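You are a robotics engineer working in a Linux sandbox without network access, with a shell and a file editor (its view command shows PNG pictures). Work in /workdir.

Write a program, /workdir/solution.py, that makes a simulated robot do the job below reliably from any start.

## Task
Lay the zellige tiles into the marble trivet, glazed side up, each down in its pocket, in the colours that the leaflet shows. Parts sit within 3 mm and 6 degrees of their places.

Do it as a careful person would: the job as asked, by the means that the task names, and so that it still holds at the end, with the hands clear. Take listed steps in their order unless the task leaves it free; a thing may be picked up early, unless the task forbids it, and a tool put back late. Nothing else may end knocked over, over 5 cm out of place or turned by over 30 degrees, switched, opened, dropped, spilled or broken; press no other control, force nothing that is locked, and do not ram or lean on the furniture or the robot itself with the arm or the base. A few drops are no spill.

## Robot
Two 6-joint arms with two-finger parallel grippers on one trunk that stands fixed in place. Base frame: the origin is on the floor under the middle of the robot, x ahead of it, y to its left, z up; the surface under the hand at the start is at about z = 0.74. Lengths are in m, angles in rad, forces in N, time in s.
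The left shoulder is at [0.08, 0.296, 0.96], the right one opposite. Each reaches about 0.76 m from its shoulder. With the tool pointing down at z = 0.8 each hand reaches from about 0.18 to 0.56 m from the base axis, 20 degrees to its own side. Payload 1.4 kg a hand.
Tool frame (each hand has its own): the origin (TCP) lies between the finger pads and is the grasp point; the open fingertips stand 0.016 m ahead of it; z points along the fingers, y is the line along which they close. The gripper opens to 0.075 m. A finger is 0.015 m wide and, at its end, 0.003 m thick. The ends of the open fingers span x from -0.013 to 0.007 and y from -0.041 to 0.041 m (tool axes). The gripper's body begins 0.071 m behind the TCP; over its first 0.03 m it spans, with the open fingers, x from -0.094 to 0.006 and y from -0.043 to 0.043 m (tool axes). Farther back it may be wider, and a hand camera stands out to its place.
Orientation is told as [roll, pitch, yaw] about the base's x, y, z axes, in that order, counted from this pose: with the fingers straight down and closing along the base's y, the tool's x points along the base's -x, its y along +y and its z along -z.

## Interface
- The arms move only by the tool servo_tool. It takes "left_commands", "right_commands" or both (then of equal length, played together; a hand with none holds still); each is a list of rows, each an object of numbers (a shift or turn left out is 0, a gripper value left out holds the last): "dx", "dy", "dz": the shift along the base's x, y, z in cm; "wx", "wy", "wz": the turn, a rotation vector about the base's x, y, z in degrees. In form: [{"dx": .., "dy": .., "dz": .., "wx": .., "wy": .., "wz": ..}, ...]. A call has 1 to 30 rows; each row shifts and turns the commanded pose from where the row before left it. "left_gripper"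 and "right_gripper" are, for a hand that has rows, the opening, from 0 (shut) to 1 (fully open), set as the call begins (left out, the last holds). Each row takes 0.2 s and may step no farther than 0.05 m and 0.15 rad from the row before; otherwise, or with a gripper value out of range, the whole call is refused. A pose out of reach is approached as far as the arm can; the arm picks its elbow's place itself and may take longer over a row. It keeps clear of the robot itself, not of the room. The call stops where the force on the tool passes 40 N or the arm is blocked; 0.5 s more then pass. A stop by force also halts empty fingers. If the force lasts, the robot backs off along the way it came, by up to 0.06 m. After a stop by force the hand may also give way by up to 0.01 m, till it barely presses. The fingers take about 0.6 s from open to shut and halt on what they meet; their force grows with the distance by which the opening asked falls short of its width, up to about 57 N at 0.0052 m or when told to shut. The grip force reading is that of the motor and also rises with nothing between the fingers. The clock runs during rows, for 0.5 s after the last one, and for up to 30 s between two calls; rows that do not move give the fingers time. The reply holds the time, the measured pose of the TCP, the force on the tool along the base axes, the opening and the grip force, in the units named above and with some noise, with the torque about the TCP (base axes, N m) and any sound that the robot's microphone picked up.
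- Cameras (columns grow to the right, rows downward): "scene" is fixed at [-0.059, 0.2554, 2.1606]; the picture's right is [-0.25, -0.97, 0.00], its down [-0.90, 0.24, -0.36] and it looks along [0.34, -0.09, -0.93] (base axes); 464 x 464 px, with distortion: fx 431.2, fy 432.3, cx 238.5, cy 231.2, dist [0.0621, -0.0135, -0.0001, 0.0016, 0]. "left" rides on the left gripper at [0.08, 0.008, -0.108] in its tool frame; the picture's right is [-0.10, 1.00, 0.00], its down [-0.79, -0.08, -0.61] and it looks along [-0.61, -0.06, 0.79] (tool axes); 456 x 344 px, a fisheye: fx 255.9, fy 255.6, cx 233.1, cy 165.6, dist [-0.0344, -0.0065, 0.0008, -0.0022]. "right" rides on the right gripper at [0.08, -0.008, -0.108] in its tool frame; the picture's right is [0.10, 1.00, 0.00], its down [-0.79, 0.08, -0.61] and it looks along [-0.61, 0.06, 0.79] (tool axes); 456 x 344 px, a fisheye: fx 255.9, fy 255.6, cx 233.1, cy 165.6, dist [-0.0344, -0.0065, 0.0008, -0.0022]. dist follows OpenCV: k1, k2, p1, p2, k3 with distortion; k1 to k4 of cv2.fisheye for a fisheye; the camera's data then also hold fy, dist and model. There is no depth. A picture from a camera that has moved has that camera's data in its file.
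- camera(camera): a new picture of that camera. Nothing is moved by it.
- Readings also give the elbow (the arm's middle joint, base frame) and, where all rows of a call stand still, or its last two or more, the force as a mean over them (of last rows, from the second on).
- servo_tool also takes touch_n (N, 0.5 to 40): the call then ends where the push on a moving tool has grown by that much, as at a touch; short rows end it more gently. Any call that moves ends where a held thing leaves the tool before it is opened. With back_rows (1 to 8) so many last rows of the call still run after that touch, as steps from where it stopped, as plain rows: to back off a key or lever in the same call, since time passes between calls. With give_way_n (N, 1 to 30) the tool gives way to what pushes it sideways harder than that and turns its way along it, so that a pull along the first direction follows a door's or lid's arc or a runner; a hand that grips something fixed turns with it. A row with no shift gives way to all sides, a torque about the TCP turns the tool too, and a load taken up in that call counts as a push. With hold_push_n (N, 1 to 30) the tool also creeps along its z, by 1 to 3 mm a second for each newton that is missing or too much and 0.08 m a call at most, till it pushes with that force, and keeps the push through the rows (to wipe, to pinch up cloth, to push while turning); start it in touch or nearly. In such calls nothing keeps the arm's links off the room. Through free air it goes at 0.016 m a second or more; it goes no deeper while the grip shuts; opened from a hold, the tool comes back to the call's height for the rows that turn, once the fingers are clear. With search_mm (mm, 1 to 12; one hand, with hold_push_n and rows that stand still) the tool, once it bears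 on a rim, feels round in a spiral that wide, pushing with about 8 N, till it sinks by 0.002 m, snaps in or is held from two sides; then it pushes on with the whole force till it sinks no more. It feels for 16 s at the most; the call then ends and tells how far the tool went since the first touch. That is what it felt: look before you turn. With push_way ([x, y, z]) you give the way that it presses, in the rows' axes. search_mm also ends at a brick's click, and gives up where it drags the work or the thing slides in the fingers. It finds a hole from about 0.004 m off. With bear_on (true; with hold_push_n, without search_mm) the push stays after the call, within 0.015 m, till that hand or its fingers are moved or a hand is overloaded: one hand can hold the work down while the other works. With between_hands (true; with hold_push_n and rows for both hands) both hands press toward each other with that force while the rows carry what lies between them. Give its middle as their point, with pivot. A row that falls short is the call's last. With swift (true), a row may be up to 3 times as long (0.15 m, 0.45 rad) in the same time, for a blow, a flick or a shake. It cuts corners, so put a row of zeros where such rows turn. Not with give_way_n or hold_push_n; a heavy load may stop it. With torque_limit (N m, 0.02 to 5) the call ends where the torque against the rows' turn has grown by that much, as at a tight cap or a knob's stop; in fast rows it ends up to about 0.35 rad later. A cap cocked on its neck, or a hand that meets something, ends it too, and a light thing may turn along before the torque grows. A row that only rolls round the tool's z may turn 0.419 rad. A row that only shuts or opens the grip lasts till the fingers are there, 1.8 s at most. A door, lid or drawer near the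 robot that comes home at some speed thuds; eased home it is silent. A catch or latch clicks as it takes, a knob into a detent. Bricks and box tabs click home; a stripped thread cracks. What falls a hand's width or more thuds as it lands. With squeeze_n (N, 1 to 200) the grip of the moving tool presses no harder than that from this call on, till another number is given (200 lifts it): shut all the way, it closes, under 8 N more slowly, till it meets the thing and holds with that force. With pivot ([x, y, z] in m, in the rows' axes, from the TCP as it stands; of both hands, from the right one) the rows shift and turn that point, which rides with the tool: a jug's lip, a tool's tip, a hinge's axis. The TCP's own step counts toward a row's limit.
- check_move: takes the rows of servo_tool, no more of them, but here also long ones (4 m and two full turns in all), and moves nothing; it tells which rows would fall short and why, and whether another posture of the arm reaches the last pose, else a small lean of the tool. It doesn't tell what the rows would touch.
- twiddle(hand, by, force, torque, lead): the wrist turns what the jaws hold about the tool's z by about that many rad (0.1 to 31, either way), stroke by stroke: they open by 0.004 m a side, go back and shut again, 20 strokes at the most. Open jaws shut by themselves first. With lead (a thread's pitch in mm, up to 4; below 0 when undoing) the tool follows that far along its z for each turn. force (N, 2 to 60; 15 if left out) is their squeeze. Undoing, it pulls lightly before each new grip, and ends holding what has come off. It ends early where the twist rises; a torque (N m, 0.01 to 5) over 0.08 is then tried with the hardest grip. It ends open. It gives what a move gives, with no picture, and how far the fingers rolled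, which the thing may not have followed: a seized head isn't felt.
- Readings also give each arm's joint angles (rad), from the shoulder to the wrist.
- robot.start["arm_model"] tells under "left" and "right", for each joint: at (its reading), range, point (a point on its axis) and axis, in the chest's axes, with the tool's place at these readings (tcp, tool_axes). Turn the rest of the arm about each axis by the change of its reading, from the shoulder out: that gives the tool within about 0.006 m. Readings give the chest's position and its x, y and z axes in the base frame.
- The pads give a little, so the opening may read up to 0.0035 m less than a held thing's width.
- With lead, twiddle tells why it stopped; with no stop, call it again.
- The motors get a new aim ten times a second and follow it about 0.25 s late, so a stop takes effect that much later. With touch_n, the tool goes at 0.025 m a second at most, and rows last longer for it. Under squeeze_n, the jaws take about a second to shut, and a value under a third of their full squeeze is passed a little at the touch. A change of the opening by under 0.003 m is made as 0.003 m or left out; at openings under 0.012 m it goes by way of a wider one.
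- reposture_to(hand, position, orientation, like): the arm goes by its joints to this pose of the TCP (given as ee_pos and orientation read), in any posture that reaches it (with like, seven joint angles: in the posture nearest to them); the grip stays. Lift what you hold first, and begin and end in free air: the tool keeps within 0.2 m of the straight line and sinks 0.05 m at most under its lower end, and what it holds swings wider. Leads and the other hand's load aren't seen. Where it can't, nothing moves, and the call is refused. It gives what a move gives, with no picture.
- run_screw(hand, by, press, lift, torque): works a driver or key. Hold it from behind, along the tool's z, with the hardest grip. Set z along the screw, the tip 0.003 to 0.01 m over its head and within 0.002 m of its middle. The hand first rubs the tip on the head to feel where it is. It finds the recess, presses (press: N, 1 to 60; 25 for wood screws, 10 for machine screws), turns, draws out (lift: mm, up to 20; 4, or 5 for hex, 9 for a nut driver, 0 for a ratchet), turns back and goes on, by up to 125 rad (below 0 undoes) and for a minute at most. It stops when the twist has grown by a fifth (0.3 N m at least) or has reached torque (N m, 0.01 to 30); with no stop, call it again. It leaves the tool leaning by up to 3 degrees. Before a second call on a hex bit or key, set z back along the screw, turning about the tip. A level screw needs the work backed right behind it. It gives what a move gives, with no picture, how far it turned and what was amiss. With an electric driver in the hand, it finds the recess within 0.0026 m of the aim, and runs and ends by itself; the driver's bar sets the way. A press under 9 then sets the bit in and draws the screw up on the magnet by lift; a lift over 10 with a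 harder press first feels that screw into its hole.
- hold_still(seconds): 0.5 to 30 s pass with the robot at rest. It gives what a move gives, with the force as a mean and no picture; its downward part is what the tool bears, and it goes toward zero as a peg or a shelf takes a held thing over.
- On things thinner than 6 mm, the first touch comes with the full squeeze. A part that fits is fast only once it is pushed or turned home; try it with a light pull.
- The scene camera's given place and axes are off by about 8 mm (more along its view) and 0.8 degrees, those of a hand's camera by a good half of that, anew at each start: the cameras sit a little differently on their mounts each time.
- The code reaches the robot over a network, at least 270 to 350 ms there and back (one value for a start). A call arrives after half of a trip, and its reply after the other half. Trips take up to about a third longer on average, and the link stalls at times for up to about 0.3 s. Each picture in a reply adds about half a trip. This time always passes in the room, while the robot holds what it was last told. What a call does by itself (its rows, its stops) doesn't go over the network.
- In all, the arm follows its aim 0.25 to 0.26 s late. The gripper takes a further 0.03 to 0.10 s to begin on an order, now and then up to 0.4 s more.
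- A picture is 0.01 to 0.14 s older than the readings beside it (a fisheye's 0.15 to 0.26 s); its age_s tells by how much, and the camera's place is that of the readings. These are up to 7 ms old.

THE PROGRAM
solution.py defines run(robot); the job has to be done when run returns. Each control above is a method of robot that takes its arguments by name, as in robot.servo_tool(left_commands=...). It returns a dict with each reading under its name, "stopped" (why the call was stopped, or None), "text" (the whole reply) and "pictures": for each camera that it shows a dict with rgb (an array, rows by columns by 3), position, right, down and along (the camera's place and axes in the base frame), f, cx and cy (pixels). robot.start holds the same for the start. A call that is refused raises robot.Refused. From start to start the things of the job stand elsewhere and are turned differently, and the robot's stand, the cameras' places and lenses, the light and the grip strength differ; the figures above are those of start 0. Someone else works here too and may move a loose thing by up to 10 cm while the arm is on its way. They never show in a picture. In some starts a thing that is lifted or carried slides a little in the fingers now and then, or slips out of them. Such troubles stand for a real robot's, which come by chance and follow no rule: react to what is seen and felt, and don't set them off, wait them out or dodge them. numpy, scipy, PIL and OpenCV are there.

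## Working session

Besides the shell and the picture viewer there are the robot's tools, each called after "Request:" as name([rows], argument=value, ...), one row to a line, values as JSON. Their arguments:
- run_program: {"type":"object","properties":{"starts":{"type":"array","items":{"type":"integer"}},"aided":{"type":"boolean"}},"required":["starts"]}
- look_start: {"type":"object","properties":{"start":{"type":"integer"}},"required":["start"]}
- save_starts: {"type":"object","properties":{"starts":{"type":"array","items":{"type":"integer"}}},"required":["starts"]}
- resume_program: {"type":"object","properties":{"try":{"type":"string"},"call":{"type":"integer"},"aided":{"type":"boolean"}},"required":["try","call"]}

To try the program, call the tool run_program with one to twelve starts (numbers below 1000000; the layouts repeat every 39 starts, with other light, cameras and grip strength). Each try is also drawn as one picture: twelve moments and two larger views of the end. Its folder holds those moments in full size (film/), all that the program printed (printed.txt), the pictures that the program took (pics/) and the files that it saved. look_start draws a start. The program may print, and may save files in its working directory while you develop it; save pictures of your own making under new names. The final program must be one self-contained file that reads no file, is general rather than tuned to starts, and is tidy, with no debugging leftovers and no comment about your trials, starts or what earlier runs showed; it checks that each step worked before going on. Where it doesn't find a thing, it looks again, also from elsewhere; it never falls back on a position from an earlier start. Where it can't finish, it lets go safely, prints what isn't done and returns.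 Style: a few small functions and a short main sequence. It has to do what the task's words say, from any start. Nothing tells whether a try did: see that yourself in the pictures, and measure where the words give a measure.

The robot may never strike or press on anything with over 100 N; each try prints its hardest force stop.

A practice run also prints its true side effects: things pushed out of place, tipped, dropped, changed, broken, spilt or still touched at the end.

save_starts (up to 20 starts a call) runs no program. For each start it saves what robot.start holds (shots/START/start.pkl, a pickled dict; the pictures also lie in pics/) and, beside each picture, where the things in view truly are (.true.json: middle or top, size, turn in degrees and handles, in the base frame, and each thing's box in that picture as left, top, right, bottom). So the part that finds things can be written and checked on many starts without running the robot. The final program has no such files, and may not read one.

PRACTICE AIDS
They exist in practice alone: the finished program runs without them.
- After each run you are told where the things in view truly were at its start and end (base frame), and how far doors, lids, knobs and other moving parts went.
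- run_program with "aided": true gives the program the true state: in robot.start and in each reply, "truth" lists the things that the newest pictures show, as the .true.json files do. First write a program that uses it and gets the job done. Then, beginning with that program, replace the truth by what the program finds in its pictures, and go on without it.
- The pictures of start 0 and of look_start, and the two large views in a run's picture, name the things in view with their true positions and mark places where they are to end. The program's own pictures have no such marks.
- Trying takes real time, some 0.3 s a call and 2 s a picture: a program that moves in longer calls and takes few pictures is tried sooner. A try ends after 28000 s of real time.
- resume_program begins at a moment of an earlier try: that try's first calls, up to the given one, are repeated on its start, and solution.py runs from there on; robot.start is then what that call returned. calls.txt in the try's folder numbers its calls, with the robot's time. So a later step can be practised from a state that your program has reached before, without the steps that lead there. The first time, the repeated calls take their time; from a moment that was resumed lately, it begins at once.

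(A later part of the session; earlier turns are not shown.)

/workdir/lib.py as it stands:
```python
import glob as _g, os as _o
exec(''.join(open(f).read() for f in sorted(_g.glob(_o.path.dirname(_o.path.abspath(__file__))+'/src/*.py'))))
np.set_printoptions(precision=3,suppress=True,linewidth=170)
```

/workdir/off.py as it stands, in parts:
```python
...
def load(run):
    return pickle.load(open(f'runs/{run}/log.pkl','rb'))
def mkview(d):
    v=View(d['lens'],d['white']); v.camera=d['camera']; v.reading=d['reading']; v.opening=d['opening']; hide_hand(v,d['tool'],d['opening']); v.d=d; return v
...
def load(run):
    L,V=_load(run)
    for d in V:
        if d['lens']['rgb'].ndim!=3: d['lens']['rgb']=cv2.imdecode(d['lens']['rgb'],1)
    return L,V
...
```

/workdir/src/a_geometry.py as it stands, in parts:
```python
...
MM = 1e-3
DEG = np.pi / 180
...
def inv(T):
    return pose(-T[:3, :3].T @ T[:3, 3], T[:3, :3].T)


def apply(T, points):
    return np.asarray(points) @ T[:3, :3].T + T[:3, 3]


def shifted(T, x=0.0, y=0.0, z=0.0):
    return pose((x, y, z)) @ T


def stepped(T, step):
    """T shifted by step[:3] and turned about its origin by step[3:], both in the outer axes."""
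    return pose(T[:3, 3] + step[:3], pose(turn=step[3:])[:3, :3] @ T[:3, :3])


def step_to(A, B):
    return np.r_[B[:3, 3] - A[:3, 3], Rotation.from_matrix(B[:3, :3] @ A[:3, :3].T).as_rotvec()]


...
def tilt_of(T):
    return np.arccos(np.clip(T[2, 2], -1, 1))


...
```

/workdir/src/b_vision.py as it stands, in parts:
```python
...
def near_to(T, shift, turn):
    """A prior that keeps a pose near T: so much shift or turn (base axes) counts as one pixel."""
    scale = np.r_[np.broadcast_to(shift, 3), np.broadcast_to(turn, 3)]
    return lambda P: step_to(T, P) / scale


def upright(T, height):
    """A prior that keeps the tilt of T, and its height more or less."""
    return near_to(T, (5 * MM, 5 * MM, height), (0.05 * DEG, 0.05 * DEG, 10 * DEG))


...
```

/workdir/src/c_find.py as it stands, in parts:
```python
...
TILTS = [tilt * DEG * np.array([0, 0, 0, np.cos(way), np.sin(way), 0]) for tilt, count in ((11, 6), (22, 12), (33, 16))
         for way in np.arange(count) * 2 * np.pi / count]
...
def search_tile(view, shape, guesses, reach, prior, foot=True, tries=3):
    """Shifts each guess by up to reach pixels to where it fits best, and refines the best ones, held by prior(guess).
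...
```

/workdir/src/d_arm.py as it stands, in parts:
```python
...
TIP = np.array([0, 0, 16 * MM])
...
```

View /workdir/v/a.png

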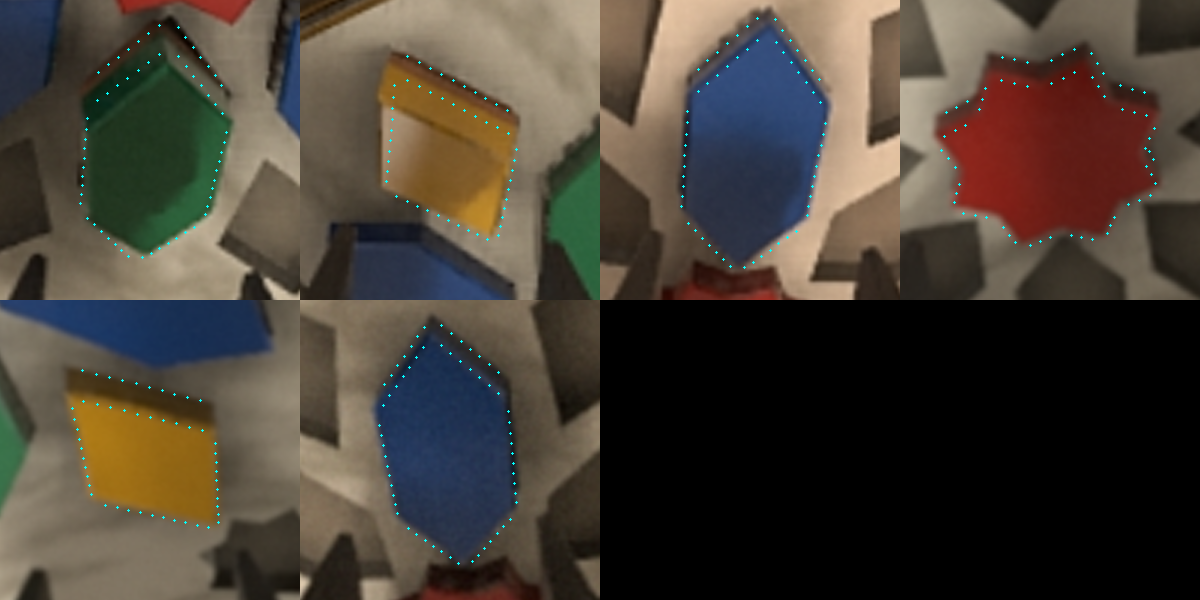

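```bash
cd /workdir && cat > sl1.py <<'E'
from off import *
import sys
for run in sys.argv[1:]:
    M=pickle.load(open(f'runs/{run}/moves.pkl','rb')); print(run); n=0
    for m in M:
        if 'slide_trivet' in m['who'][:3] and (m['who'][0]=='slide_trivet' or m['options'].get('squeeze_n')):
            print(m['call'],'LR'[m['side']<0],m['n'],'tip',apply(m['tool'],TIP)*1e3,'aim-tool',step_to(m['tool'],m['aim'])[:3]*1e3,'F',np.array(m['force']),f"w{m['w']*1e3:.1f}",'LEFT' if 'left the tool' in m['text'] else ''); n+=1
            if n>=int(24): break
E
python3 sl1.py 027_start21 | grep -v ' 0 tip.*w3[12]\.' | head -14;  python3 sl1.py 027_start10 | grep -v ' 0 tip.*w3[12]\.'
```

```text
027_start21
67 L 0 tip [619.1 246.2 762. ] aim-tool [-5.2 -2.7 -6.5] F [-0.7  1.5  5.8] w0.0 
73 R 0 tip [594.1 -11.8 761.8] aim-tool [-2.   1.9 -6.5] F [-5.6 -4.1  4.4] w0.0 
74 L 19 tip [501.1 244.  767.6] aim-tool [ 2.3 -1.3  1.7] F [ 4.2 -0.8 -0.8] w0.0 
74 R 19 tip [479.8 -12.8 766.1] aim-tool [0.9 2.5 2.9] F [ 3.8  3.  -1.3] w0.0 
75 L 1 tip [501.2 244.4 767.1] aim-tool [-0.2 -0.4  0.5] F [ 0.3 -0.4 -0.9] w0.0 
75 R 1 tip [480.3 -14.1 765.8] aim-tool [-0.5  1.3  0.3] F [2.1 1.3 0. ] w0.0 
89 L 0 tip [609.9 242.4 756.3] aim-tool [ 1.4  0.2 -1.9] F [-6.9  1.   0.6] w22.0 
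95 R 0 tip [593.1 -11.6 761.9] aim-tool [-4.3  3.  -6.8] F [-3.6 -2.2  5.4] w0.0 
96 L 19 tip [500.4 242.4 766.6] aim-tool [ 2.4 -0.7  1.8] F [ 4.6 -0.6 -3.2] w0.0 
96 R 19 tip [478.6 -12.1 764.3] aim-tool [1.  2.7 4.5] F [ 3.1  1.8 -2.3] w0.0 
97 L 1 tip [500.2 242.6 766.1] aim-tool [ 0.2 -0.2  0.5] F [-0.4  1.3 -0.7] w0.0 
97 R 1 tip [478.8 -14.  763.2] aim-tool [-0.2  1.8  1.1] F [ 2.   1.2 -0.2] w0.0 
111 L 0 tip [603.3 243.8 755.8] aim-tool [ 1.9 -0.2 -2.4] F [-6.3  0.5  1.4] w22.3 
027_start10
67 L 0 tip [525.1 163.7 754.8] aim-tool [ 1.1 -1.  -1.3] F [-4.   1.1  2.3] w16.1 
73 R 0 tip [ 603.6 -184.3  754.8] aim-tool [ 1.2  0.6 -2. ] F [4.4 1.  3.9] w16.1 
74 L 14 tip [447.3 162.9 756.5] aim-tool [-3.4  0.3 11. ] F [  7.9  -2.5 -11.2] w16.1 
74 R 14 tip [ 524.1 -182.4  757.1] aim-tool [-1.3 -0.7  9.8] F [ 10.7   2.3 -14.7] w16.1 
75 L 1 tip [447.3 163.3 753.9] aim-tool [ 0.  -0.4  2.6] F [ 0.1  1.1 -1.1] w16.1 
75 R 1 tip [ 523.3 -183.1  755. ] aim-tool [0.8 0.6 2. ] F [ 3.1  0.3 -4.5] w16.1 
683 L 0 tip [446.5 163.9 753.2] aim-tool [ 2.2 -5.2  0.2] F [-4.3  1.7  1.5] w16.1 
688 R 0 tip [ 523.5 -184.4  754.7] aim-tool [0.9 0.8 1.9] F [-4.8 -2.1  1.1] w16.1 
689 L 9 tip [482.2 164.9 757.4] aim-tool [11.2 -6.3 10.1] F [-12.5   2.5 -15.4] w16.1 
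689 R 9 tip [ 543.8 -187.8  756.7] aim-tool [27.5  4.3 13.4] F [-13.9  -1.5  -7.7] w16.1 
690 L 1 tip [480.4 166.1 755.2] aim-tool [ 1.7 -1.2  2.2] F [-2.6 -0.7 -1.4] w16.1 
690 R 1 tip [ 541.3 -188.1  755.1] aim-tool [2.4 0.2 1.6] F [5.1 0.7 4.5] w16.1 
704 L 0 tip [478.6 164.8 754. ] aim-tool [ 2.3 -4.4 -0.2] F [-4.7  0.3  0.8] w16.1 
709 R 0 tip [ 543.8 -185.1  756.2] aim-tool [-0.5  0.6  1.2] F [-5.6 -1.7  1.9] w15.8 
710 L 9 tip [483.  165.3 755.7] aim-tool [0. 0. 0.] F [ 0.4  0.5 -2.7] w16.1 LEFT
710 R 9 tip [ 570.2 -185.1  770.6] aim-tool [0. 0. 0.] F [-0.7  0.6 -0.4] w0.0 LEFT
778 L 0 tip [486.6 165.3 753.7] aim-tool [ 1.1 -0.7 -3.1] F [-5.9  2.4  1.9] w16.1 
783 R 0 tip [ 543.3 -186.6  754.4] aim-tool [ 1.4 -0.5 -2.2] F [-5.9 -2.4  1.3] w16.1 
784 L 9 tip [487.6 166.  756.4] aim-tool [ 5.4 -3.2  8.2] F [-11.6   2.9 -13. ] w16.1 
784 R 9 tip [ 544.1 -188.6  756.9] aim-tool [28.3  3.9  8.8] F [-13.6  -1.4  -7.3] w15.8 
```

View /workdir/runs/027_start21/film.png

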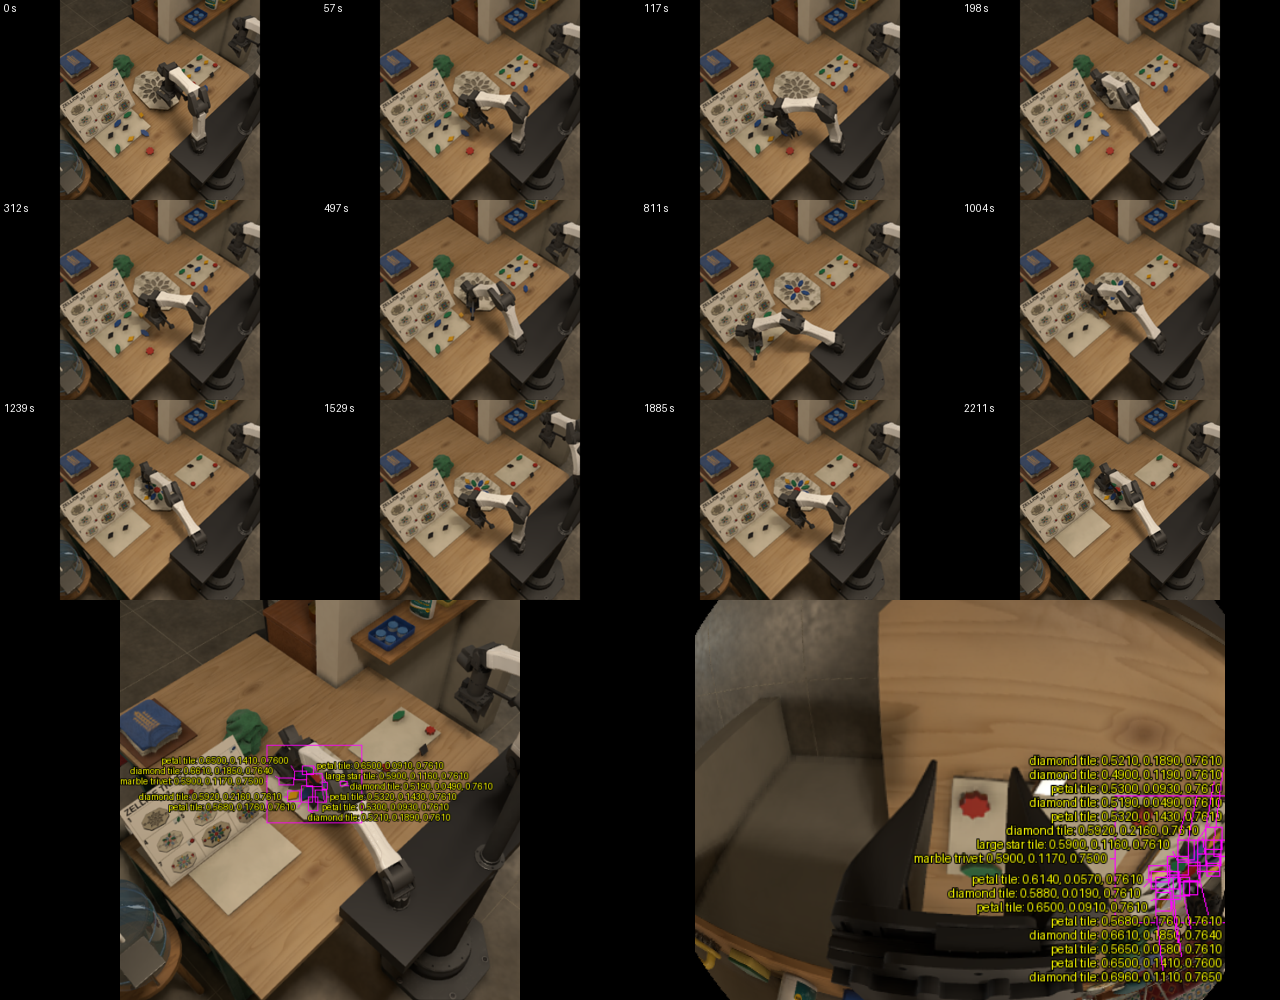

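```bash
cd /workdir && cat > s3.py <<'E'
from s2 import *
from multiprocessing import Pool
def f(r):
    v=mkview(r['d']); seat=r['seat']; sh=r['shape']
    flat=search_tile(v,sh,[seat],8,lambda T:upright(T,.05*MM),foot=False)
    til=search_tile(v,sh,[shifted(stepped(seat,t),z=3*MM) for t in TILTS[:18]],8,lambda T:near_to(T,1*MM,10*DEG),foot=False,tries=4)
    return r['bad'],sh,til[1]/flat[1],tilt_of(inv(seat)@til[0])/DEG,flat[2],til[2],r['th'],r['run'],r['view']
R=Pool(2).map(f,rows)
for r in sorted(R,key=lambda r:-r[2]*(r[3]>5))[:14]: print(*[round(x,2) if isinstance(x,float) else x for x in r])
print(np.percentile([r[3] for r in R],[50,90,97]))
E
OMP_NUM_THREADS=1 python3 s3.py; grep -A14 'lean 4[05]' runs/027_start21/trace.txt | grep 'lean\|insert\|locate' | cut -c1-130 | head -24
```

```text
False diamond 1.41 15.11 0.65 0.76 34.65 027_start37 157
False diamond 1.39 19.12 0.73 0.86 36.56 027_start33 153
False diamond 1.23 15.49 0.67 0.73 33.71 023_start10 239
True petal 1.21 10.99 0.76 0.9 44.25 027_start33 100
False diamond 1.2 16.75 0.87 0.84 35.39 027_start33 110
False diamond 1.2 19.22 0.82 0.84 57.21 027_start21 116
False diamond 1.2 13.46 0.87 0.92 46.86 023_start28 174
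False diamond 1.17 12.91 0.78 0.87 44.5 027_start33 136
False petal 1.16 6.35 0.93 0.95 26.32 027_start10 64
False diamond 1.16 15.19 0.76 0.72 35.71 027_start33 147
False diamond 1.11 23.83 0.84 0.83 44.18 027_start37 141
False petal 1.1 9.74 0.94 0.89 25.99 027_start10 81
False diamond 1.09 19.35 0.87 0.89 34.23 023_start3 156
False diamond 1.09 15.2 0.89 0.87 48.99 023_start28 151
[ 4.8 15.2 19.4]
t=582 call 217 left lean 40 w30 blue petal [ 350.7 -142.6  756.6] y-43 t0
    locate v58 0.82 [ 5.9 -5.2  0.1 -0.  -0.   0.6]  err[-3.3  1.1 -0.8] tilt 0/0
    locate v59 0.83 [ 1.3 -0.8 -0.1  0.   0.  -0.8]  err[-2.1  0.3 -0.9] tilt 0/0
t=688 call 265 left lean 40 w30 blue petal [ 357.2 -149.   755.8] y-45 t0
    locate v68 0.78 [ 5.7 -7.3  0.1 -0.  -0.  -6.1]  err[-5.1 -0.3 -1. ] tilt 0/0
    locate v69 0.70 [ 1.   1.  -0.1  0.   0.  -1. ]  err[-4.1  0.7 -1.1] tilt 0/0
    locate v70 0.75 [-0.8  0.7 -0.  -0.  -0.  -3.9]  err[-4.9  1.4 -1.1] tilt 0/0
t=878 call 353 right lean 40 w30 green petal [ 578.7 -134.4  764.9] y91 t0
    locate v93 0.89 [ 2.4 -0.5  0.1  0.   0.  -1.2]  err[-2.9  4.1 -2.1] tilt 0/0
    locate v94 0.88 [ 0.4  0.2 -0.  -0.  -0.  -0.6]  err[-2.6  4.3 -2.1] tilt 0/0
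   insert True [ 0.9  2.4 -0.6  1.7 -0.8 -0.2] F [-3.  -3.4  9.1] w29.2
t=1086 call 444 left lean 40 w29 yellow diamond [ 511.6 -135.9  763.5] y-88 t0
    locate v117 0.92 [  3.2 -11.1   0.   -0.   -0.    2.3]  err[-4.2 -2.1 -1.1] tilt 0/0
    locate v118 0.92 [ 1.   0.3 -0.   0.   0.  -0.1]  err[-3.2 -1.8 -1.1] tilt 0/0
t=1194 call 503 left lean 45 w29 yellow diamond [515.2 337.4 760. ] y-41 t25
    locate v137 0.80 [-2.2  0.5  3.2 -0.   0.   0.9]  err[-4.6  3.4  1.4] tilt 25/24
```

```bash
cd /workdir && ls && wc -l src/*.py dev.py && cat src/a_geometry.py src/b_vision.py
```

```text
base.py
cal.pkl
cal.py
cal2.py
cal3.py
cal4.py
cal5.pkl
cal5.py
cal6.py
cal7.py
cal8.pkl
cal8.py
cal9.py
cam.py
cem.py
cl1.py
cl2.py
cl3.py
cl4.py
cl5.py
cl6.py
close.pkl
collect.py
collect2.py
dev.py
e.py
e10.py
e11.py
e12.py
e2.py
e3.py
e4.py
e5.py
e6.py
e7.py
e8.py
e9.py
ed.py
exp1.py
exp2.py
exp3.py
fitfing.py
fitgeo.py
kin.py
laid.pkl
lens.py
lf.py
lib.py
mk.sh
mos.py
mv1.py
mv2.py
off.py
old
pics
plan1.py
plan2.py
plan3.py
pr1.py
pr2.py
reach2.py
runs
s1.py
s2.py
s3.py
seated.pkl
shots
sl1.py
solution.py
src
st0.py
st1.py
st2.py
st3.py
st4.py
st5.py
st6.py
stF.pkl
start0
stat.py
study.pkl
surv.pkl
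sv1.py
sv2.py
sv3.py
sv4.py
t1.py
tr.sh
tt.py
v
  175 src/a_geometry.py
  174 src/b_vision.py
  245 src/c_find.py
  244 src/d_arm.py
   84 src/e_plan.py
  469 src/f_job.py
  116 dev.py
 1507 total
"""Lays the zellige tiles into the marble trivet, step by step as the leaflet shows."""
import collections
import contextlib
import itertools

import cv2
import numpy as np
from scipy.optimize import least_squares, linear_sum_assignment
from scipy.spatial.transform import Rotation

MM = 1e-3
DEG = np.pi / 180


# ---------------------------------------------------------------- poses (4 x 4 matrices)

def pose(position=(0, 0, 0), turn=(0, 0, 0)):
    """A pose from a position and a rotation vector or matrix."""
    T = np.eye(4)
    T[:3, :3] = turn if np.shape(turn) == (3, 3) else cv2.Rodrigues(np.array(turn, float))[0]
    T[:3, 3] = position
    return T


def level(position, yaw):
    return pose(position, (0, 0, yaw))


def inv(T):
    return pose(-T[:3, :3].T @ T[:3, 3], T[:3, :3].T)


def apply(T, points):
    return np.asarray(points) @ T[:3, :3].T + T[:3, 3]


def shifted(T, x=0.0, y=0.0, z=0.0):
    return pose((x, y, z)) @ T


def stepped(T, step):
    """T shifted by step[:3] and turned about its origin by step[3:], both in the outer axes."""
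    return pose(T[:3, 3] + step[:3], pose(turn=step[3:])[:3, :3] @ T[:3, :3])


def step_to(A, B):
    return np.r_[B[:3, 3] - A[:3, 3], Rotation.from_matrix(B[:3, :3] @ A[:3, :3].T).as_rotvec()]


def yaw_of(T):
    return np.arctan2(T[1, 0], T[0, 0])


def tilt_of(T):
    return np.arccos(np.clip(T[2, 2], -1, 1))


def apart(A, B):
    return np.hypot(*(A[:2, 3] - B[:2, 3]))


def wrap(angle, period=2 * np.pi):
    return (angle + period / 2) % period - period / 2


DOWN = pose(turn=np.diag([-1.0, 1.0, -1.0]))


def tool_pose(position, yaw=0.0, lean=0.0, side=0.0):
    """Fingers down; they lean forward about the closing line and sideways across it."""
    return level(position, yaw) @ pose(turn=(0, -lean, 0)) @ pose(turn=(side, 0, 0)) @ DOWN


# ---------------------------------------------------------------- the arm's links

UPPER_ARM, FOREARM, FOREARM_BEND = 0.264, np.hypot(0.245, 0.06), np.arctan2(0.06, 0.245)
WRIST, TCP_AHEAD, TCP_ASIDE = 0.074, 0.1663, 0.044


def joints_for(side, T):
    """Joint angles (in one sense for both arms) for a tool pose, and the reach left over in m."""
    centre = T[:3, 3] - TCP_AHEAD * T[:3, 2] - TCP_ASIDE * T[:3, 0] - (0.06, 0.3 * side, 0.96)
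    swing = np.arctan2(centre[1], centre[0])
    c, s = np.cos(swing), np.sin(swing)
    x, _, z = (np.array([[c, s, 0], [-s, c, 0], [0, 0, 1]]) @ T[:3, :3]).T
    pitch = np.arctan2(z[0], z[2]) % (2 * np.pi)
    out = np.hypot(centre[0], centre[1]) - 0.02 - WRIST * np.sin(pitch)
    up = centre[2] - WRIST * np.cos(pitch)
    span = np.hypot(out, up)
    elbow = np.arccos(np.clip((span**2 - UPPER_ARM**2 - FOREARM**2) / (2 * UPPER_ARM * FOREARM), -1, 1))
    shoulder = np.arctan2(out, up) - np.arctan2(FOREARM * np.sin(elbow), UPPER_ARM + FOREARM * np.cos(elbow))
    elbow += FOREARM_BEND
    c, s = np.cos(pitch), np.sin(pitch)
    roll = np.arctan2(x[1] * (s * z[0] + c * z[2]) - z[1] * (s * x[0] + c * x[2]), c * x[0] - s * x[2])
    angles = np.array([swing, shoulder, elbow, pitch - shoulder - elbow, np.arcsin(np.clip(z[1], -1, 1)), roll])
    return angles, UPPER_ARM + FOREARM - span


def tool_for(side, q):
    T = level((0.06, 0.3 * side, 0.96), q[0]) @ pose((0.02, 0, 0), (0, q[1], 0))
    T = T @ pose((0, 0, UPPER_ARM), (0, q[2], 0)) @ pose((-0.06, 0, 0.245), (0, q[3], 0))
    return T @ pose((0, 0, WRIST), (-q[4], 0, 0)) @ pose(turn=(0, 0, q[5])) @ pose((TCP_ASIDE, 0, TCP_AHEAD))


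# ---------------------------------------------------------------- the trivet and its tiles

TABLE_Z, TRIVET_Z = 0.74, 0.76
THICK, PROUD = 17 * MM, 9.5 * MM  # a tile's height, and how far it stands out when it is laid
# The lines round a tile, as inset and depth: its top, the end of the glaze, where the foot draws in, its bottom.
PROFILE = np.array([(0.45, 0), (0, 9.4), (0, 12.5), (3.1, 17)]) * MM


def star(tip):
    angles = np.arange(16) * np.pi / 8
    return np.c_[np.cos(angles), np.sin(angles)] * np.tile([tip, 0.7654 * tip], 8)[:, None]


def grown(polygon, by):
    """An anticlockwise polygon with each side moved outward."""
    along = np.roll(polygon, -1, 0) - polygon
    out = along[:, ::-1] * (1, -1) / np.linalg.norm(along, axis=1)[:, None]
    before = np.roll(out, 1, 0)
    return polygon + by * (out + before) / (1 + (out * before).sum(1))[:, None]


def lifted(polygon, z=0.0):
    return np.c_[polygon, np.full(len(polygon), z)]


OUTLINE = {"large star": star(27 * MM), "small star": star(20 * MM),
           "petal": np.array([(34, 0), (16, 15), (-16, 15), (-34, 0), (-16, -15), (16, -15)]) * MM,
           "diamond": np.array([(27, 0), (0, 17), (-27, 0), (0, -17)]) * MM}
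SYMMETRY = {"large star": np.pi / 4, "small star": np.pi / 4, "petal": np.pi, "diamond": np.pi}
RIM = np.array([(185, 50), (97, 138), (-97, 138), (-185, 50), (-185, -50), (-97, -138), (97, -138), (185, -50)]) * MM

# The leaflet's steps: shape, colour, and the pockets' distance from the middle and angles from the long axis.
LEAFLET = [("large star", "red", 0.0, [0]),
           ("petal", "blue", 64 * MM, [22.5, 112.5, 202.5, 292.5]),
           ("petal", "green", 64 * MM, [67.5, 157.5, 247.5, 337.5]),
           ("diamond", "yellow", 99 * MM, [0, 90, 180, 270]),
           ("diamond", "black", 99 * MM, [45, 135, 225, 315]),
           ("small star", "red", 154 * MM, [0, 180])]


class Tile:
    """Its pose is that of the middle of its glazed face, with x along its length."""

    def __init__(self, shape, colour, T):
        self.shape, self.colour, self.pose = shape, colour, T
        self.kind, self.name, self.studied = (shape, colour), f"{colour} {shape}", False


class Pocket:
    """Its seat is the pose of its tile in the frame of the trivet's top."""

    def __init__(self, shape, colour, radius, angle):
        self.shape, self.colour, self.kind, self.filled = shape, colour, (shape, colour), False
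        self.name = f"{colour} {shape} at {angle} degrees"
        self.seat = level((0, 0, PROUD), angle * DEG) @ pose((radius, 0, 0))
        self.outline = apply(self.seat, lifted(grown(OUTLINE[shape], 0.42 * MM), -PROUD))


def alike(shape, T):
    """All poses in which a tile looks as it does at T."""
    return [T @ level((0, 0, 0), yaw) for yaw in np.arange(0, 6.2, SYMMETRY[shape])]


def outside(trivet, points):
    """How far points lie outside the rim of the trivet."""
    outward = (np.roll(RIM, -1, 0) - RIM)[:, ::-1] * (1, -1)
    return ((apply(inv(trivet), points)[..., :2] @ outward.T - (RIM * outward).sum(1)) / np.hypot(*outward.T)).max(-1)


def all_pockets():
    return [Pocket(shape, colour, radius, a) for shape, colour, radius, angles in LEAFLET for a in angles]


# ---------------------------------------------------------------- pictures and edge fitting

class View:
    """One picture, with the pose of its camera."""

    def __init__(self, picture, white=(255, 255, 255)):
        self.lens = picture
        rgb = cv2.GaussianBlur(np.asarray(picture["rgb"], np.float32), (0, 0), 0.6)
        self.rgb, self.grey = rgb / np.float32(white), rgb.mean(2)
        u, _, v = np.linalg.svd(np.array([picture["right"], picture["down"], picture["along"]], float).T)
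        self.camera = pose(picture["position"], u @ v)
        self.free = np.zeros(self.grey.shape, np.uint8)
        self.free[2:-2, 2:-2] = 1
        slopes = cv2.Scharr(logs_of(self.rgb), -1, 1, 0) / 32 + 1j * cv2.Scharr(logs_of(self.rgb), -1, 0, 1) / 32
        grain = -(slopes**2).sum(2) / ((abs(slopes) ** 2).sum(2) + 0.035**2)
        self.grain = np.float32(np.dstack([grain.real, grain.imag]))  # edges as doubled angles; strong ones of length 1

    def pixels(self, points):
        x, y, z = np.moveaxis((points - self.camera[:3, 3]) @ self.camera[:3, :3], -1, 0)
        k, r = self.lens["dist"], np.hypot(x, y) + 1e-12
        a = np.minimum(np.arctan2(r, z), 1.3)
        scale = a * (1 + a**2 * (k[0] + a**2 * (k[1] + a**2 * (k[2] + a**2 * k[3])))) / r
        return np.stack([self.lens["f"] * x * scale + self.lens["cx"], self.lens["fy"] * y * scale + self.lens["cy"]], -1)

    def shows(self, uv):
        return sample(self.free, uv, cv2.INTER_NEAREST) > 0

    def hide(self, corners):
        """Marks the pixels that a convex body covers."""
        cv2.fillConvexPoly(self.free, cv2.convexHull(np.round(16 * self.pixels(corners)).astype(np.int32)), 0, shift=4)

    def from_above(self, image, points):
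        """The image laid out on a grid of points, and which of them it shows."""
        uv = self.pixels(points)
        return sample(image, uv), self.shows(uv)


def sample(image, uv, how=cv2.INTER_LINEAR):
    values = cv2.remap(image, np.float32(uv).reshape(-1, uv.shape[-2], 2), None, how)
    return values.reshape(uv.shape[:-1] + image.shape[2:])


def logs_of(rgb):
    return np.log(rgb + 0.07)


def edge_points(start, end, outward, spacing):
    """Rows of point, direction and outward direction along a straight edge."""
    start, end = np.asarray(start, float), np.asarray(end, float)
    length = np.linalg.norm(end - start)
    return [(p, (end - start) / length, outward) for p in np.linspace(start, end, max(3, int(length / spacing) + 2))[1:-1]]


def polygon_edges(polygon, spacing):
    return np.array([row for a, b in zip(polygon, np.roll(polygon, -1, 0))
                     for row in edge_points(a, b, np.cross(b - a, (0, 0, 1)) / np.linalg.norm(b - a), spacing)])


def edges_in_picture(view, edges, T):
    """Pixels and outward normals of the edges of a thing at pose T."""
    uv, ahead, outside = (view.pixels(apply(T, edges[:, 0] + 1e-4 * d)) for d in (0, edges[:, 1], edges[:, 2]))
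    normal = (ahead - uv)[:, ::-1] * (1, -1)
    normal *= (np.sign((normal * (outside - uv)).sum(1)) / np.linalg.norm(normal, axis=1))[:, None]
    return uv, normal


def across(uv, normal, reach):
    """Pixels in half steps along each normal, a little beyond reach to either side."""
    return uv[..., None, :] + normal[:, None] * np.arange(-reach - 1, reach + 1.01, 0.5)[:, None]


def peak(rise, reach):
    """Where each row of rises, taken across an edge, has its peak; and how high that is."""
    best = rise[:, 1:-1].argmax(1) + 1
    a, b, c = (rise[np.arange(len(rise)), best + k] for k in (-1, 0, 1))
    offset = (best - 1) / 2 - reach + 0.25 * (a - c) / np.minimum(a - 2 * b + c, -1e-6)
    return offset.clip(-reach - 1, reach + 1), np.where((b >= a) & (b >= c), b, 0)


def match_edges(view, edges, T, reach):
    """Points at which the picture brightens outward within reach, with pixels and normals; and how many are in view."""
    uv, normal = edges_in_picture(view, edges, T)
    visible = view.shows(uv + 2 * normal) & view.shows(uv - 2 * normal)
    grey = sample(view.grey, across(uv, normal, reach))
    offset, rise = peak(grey[:, 2:] - grey[:, :-2], reach)
    found = visible & (rise > 3)
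    return view, edges[found, 0], (uv + normal * offset[:, None])[found], normal[found], visible.sum()


def fit_edges(match, T, reaches, prior=lambda T: []):
    """Refines a pose on the edges that match(T, reach) finds; prior(T) gives further residuals.

    Returns the pose and the share of the edges in view that fit."""
    for reach in reaches:
        matches = match(T, reach)
        count = sum(len(points) for _, points, *_ in matches)
        if count < 10:
            return T, 0.0

        def misses(T):
            return np.concatenate([((view.pixels(apply(T, points)) - goal) * normal).sum(1)
                                   for view, points, goal, normal, _ in matches] + [prior(T)])

        miss = misses(T)
        slopes = np.array([misses(stepped(T, d)) - miss for d in 1e-5 * np.eye(6)]).T / 1e-5
        step = np.zeros(6)
        for _ in range(4):
            weight = 1 / (1 + ((miss + slopes @ step) / (0.25 * reach)) ** 2)
            weight[count:] = 1
            step = -np.linalg.solve(slopes.T * weight @ slopes + np.eye(6), slopes.T * weight @ miss)
        T = stepped(T, step)
    return T, np.sum(1 / (1 + (misses(T)[:count] / (0.55 * reach)) ** 4)) / sum(shown for *_, shown in matches)


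def near_to(T, shift, turn):
    """A prior that keeps a pose near T: so much shift or turn (base axes) counts as one pixel."""
    scale = np.r_[np.broadcast_to(shift, 3), np.broadcast_to(turn, 3)]
    return lambda P: step_to(T, P) / scale


def upright(T, height):
    """A prior that keeps the tilt of T, and its height more or less."""
    return near_to(T, (5 * MM, 5 * MM, height), (0.05 * DEG, 0.05 * DEG, 10 * DEG))


# ---------------------------------------------------------------- the hand in its own camera

def nominal_mount(side):
    along = np.array([-0.6096, -0.0592 * side, 0.7905])
    right = np.cross(along, (0, 0, 1))
    right /= np.linalg.norm(right)
    return pose((0.08, 0.008 * side, -0.108), np.array([right, np.cross(along, right), along]).T)


FINGER_BACK = np.array([(7.35, 2.6, 11.7), (8.2, 6.55, -14.2), (8.7, 18.5, -44.3)]) * MM
FINGER_PAD = np.array([(-21.2, 0.26, -4.3), (-52.0, 2.2, -39.3)]) * MM
FINGER_END = np.array([(6.7, 0.2, 14.7), (6.7, 2.2, 14.7)]) * MM


def finger_edges(opening):
    rows = (edge_points(*FINGER_BACK[:2], (0, 1, 0), 3 * MM) + edge_points(*FINGER_BACK[1:], (0, 1, 0), 2 * MM)
            + edge_points(*FINGER_PAD, (0, -1, 0), 2.5 * MM) + edge_points(*FINGER_END, (0, 0, 1), 0.5 * MM))
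    edges = np.array(rows)
    edges[:, 0, 1] += opening / 2
    return np.r_[edges, edges * (1, -1, 1)]


def find_mount(view, side, opening):
    """The camera's true pose on the hand, from the outline of the fingers; and how well that fits."""
    edges, tool = finger_edges(opening), view.camera @ inv(nominal_mount(side))
    _, normal = edges_in_picture(view, edges, tool)
    steps = np.arange(-14, 14.1) * MM
    shifts = np.array(list(itertools.product(steps[2:-2], steps[2:-2], steps[::2]))) @ view.camera[:3, :3].T
    uv = view.pixels(apply(tool, edges[:, 0]) + shifts[:, None])
    contrast = np.log((sample(view.grey, uv + 2 * normal) + 10) / (sample(view.grey, uv - 2 * normal) + 10))
    guess = shifted(tool, *shifts[contrast.clip(-0.5, 0.7).mean(1).argmax()])
    tool, share = fit_edges(lambda T, reach: [match_edges(view, edges, T, reach)], guess, (3, 2, 1.5, 1.5),
                            near_to(tool, 1, DEG))
    return inv(tool) @ view.camera, share


def hide_hand(view, tool, opening):
    finger = np.array([(8, -0.7, 16), (8, 3.4, 16), (-7, -0.7, 16), (-7, 3.4, 16), (8.5, 7.3, -14), (-30, 0, -14)]) * MM
    root = np.array([(8.5, 7.3, -14), (-30, 0, -14), (8.5, 0, -14), (9, 22, -44), (-58, 1.5, -44), (9, 1, -44)]) * MM
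    base = np.array([(9, 22, -44), (-58, 1.5, -44), (9, 1, -44), (9, 30, -62), (9, 0, -62), (-80, 2, -62)]) * MM
    parts = [(part + (0, opening / 2, 0)) * (1, s, 1) for part in (finger, root, base) for s in (1, -1)]
    parts.append(np.array([(x, y, z) for x in (9, -90) for y in np.linspace(-48, 48, 7) for z in (-62, -90)]) * MM)
    parts.append(np.array([(x, y, z) for x in (9, -5) for y in np.linspace(-55, 55, 7) for z in (-55, -62)]) * MM)
    for part in parts:
        view.hide(apply(tool, part))
    rows, columns = np.indices(view.free.shape)
    view.free[(np.hypot(columns - view.lens["cx"], rows - view.lens["cy"]) > 0.97 * view.lens["f"]) | (rows > 290)] = 0
```

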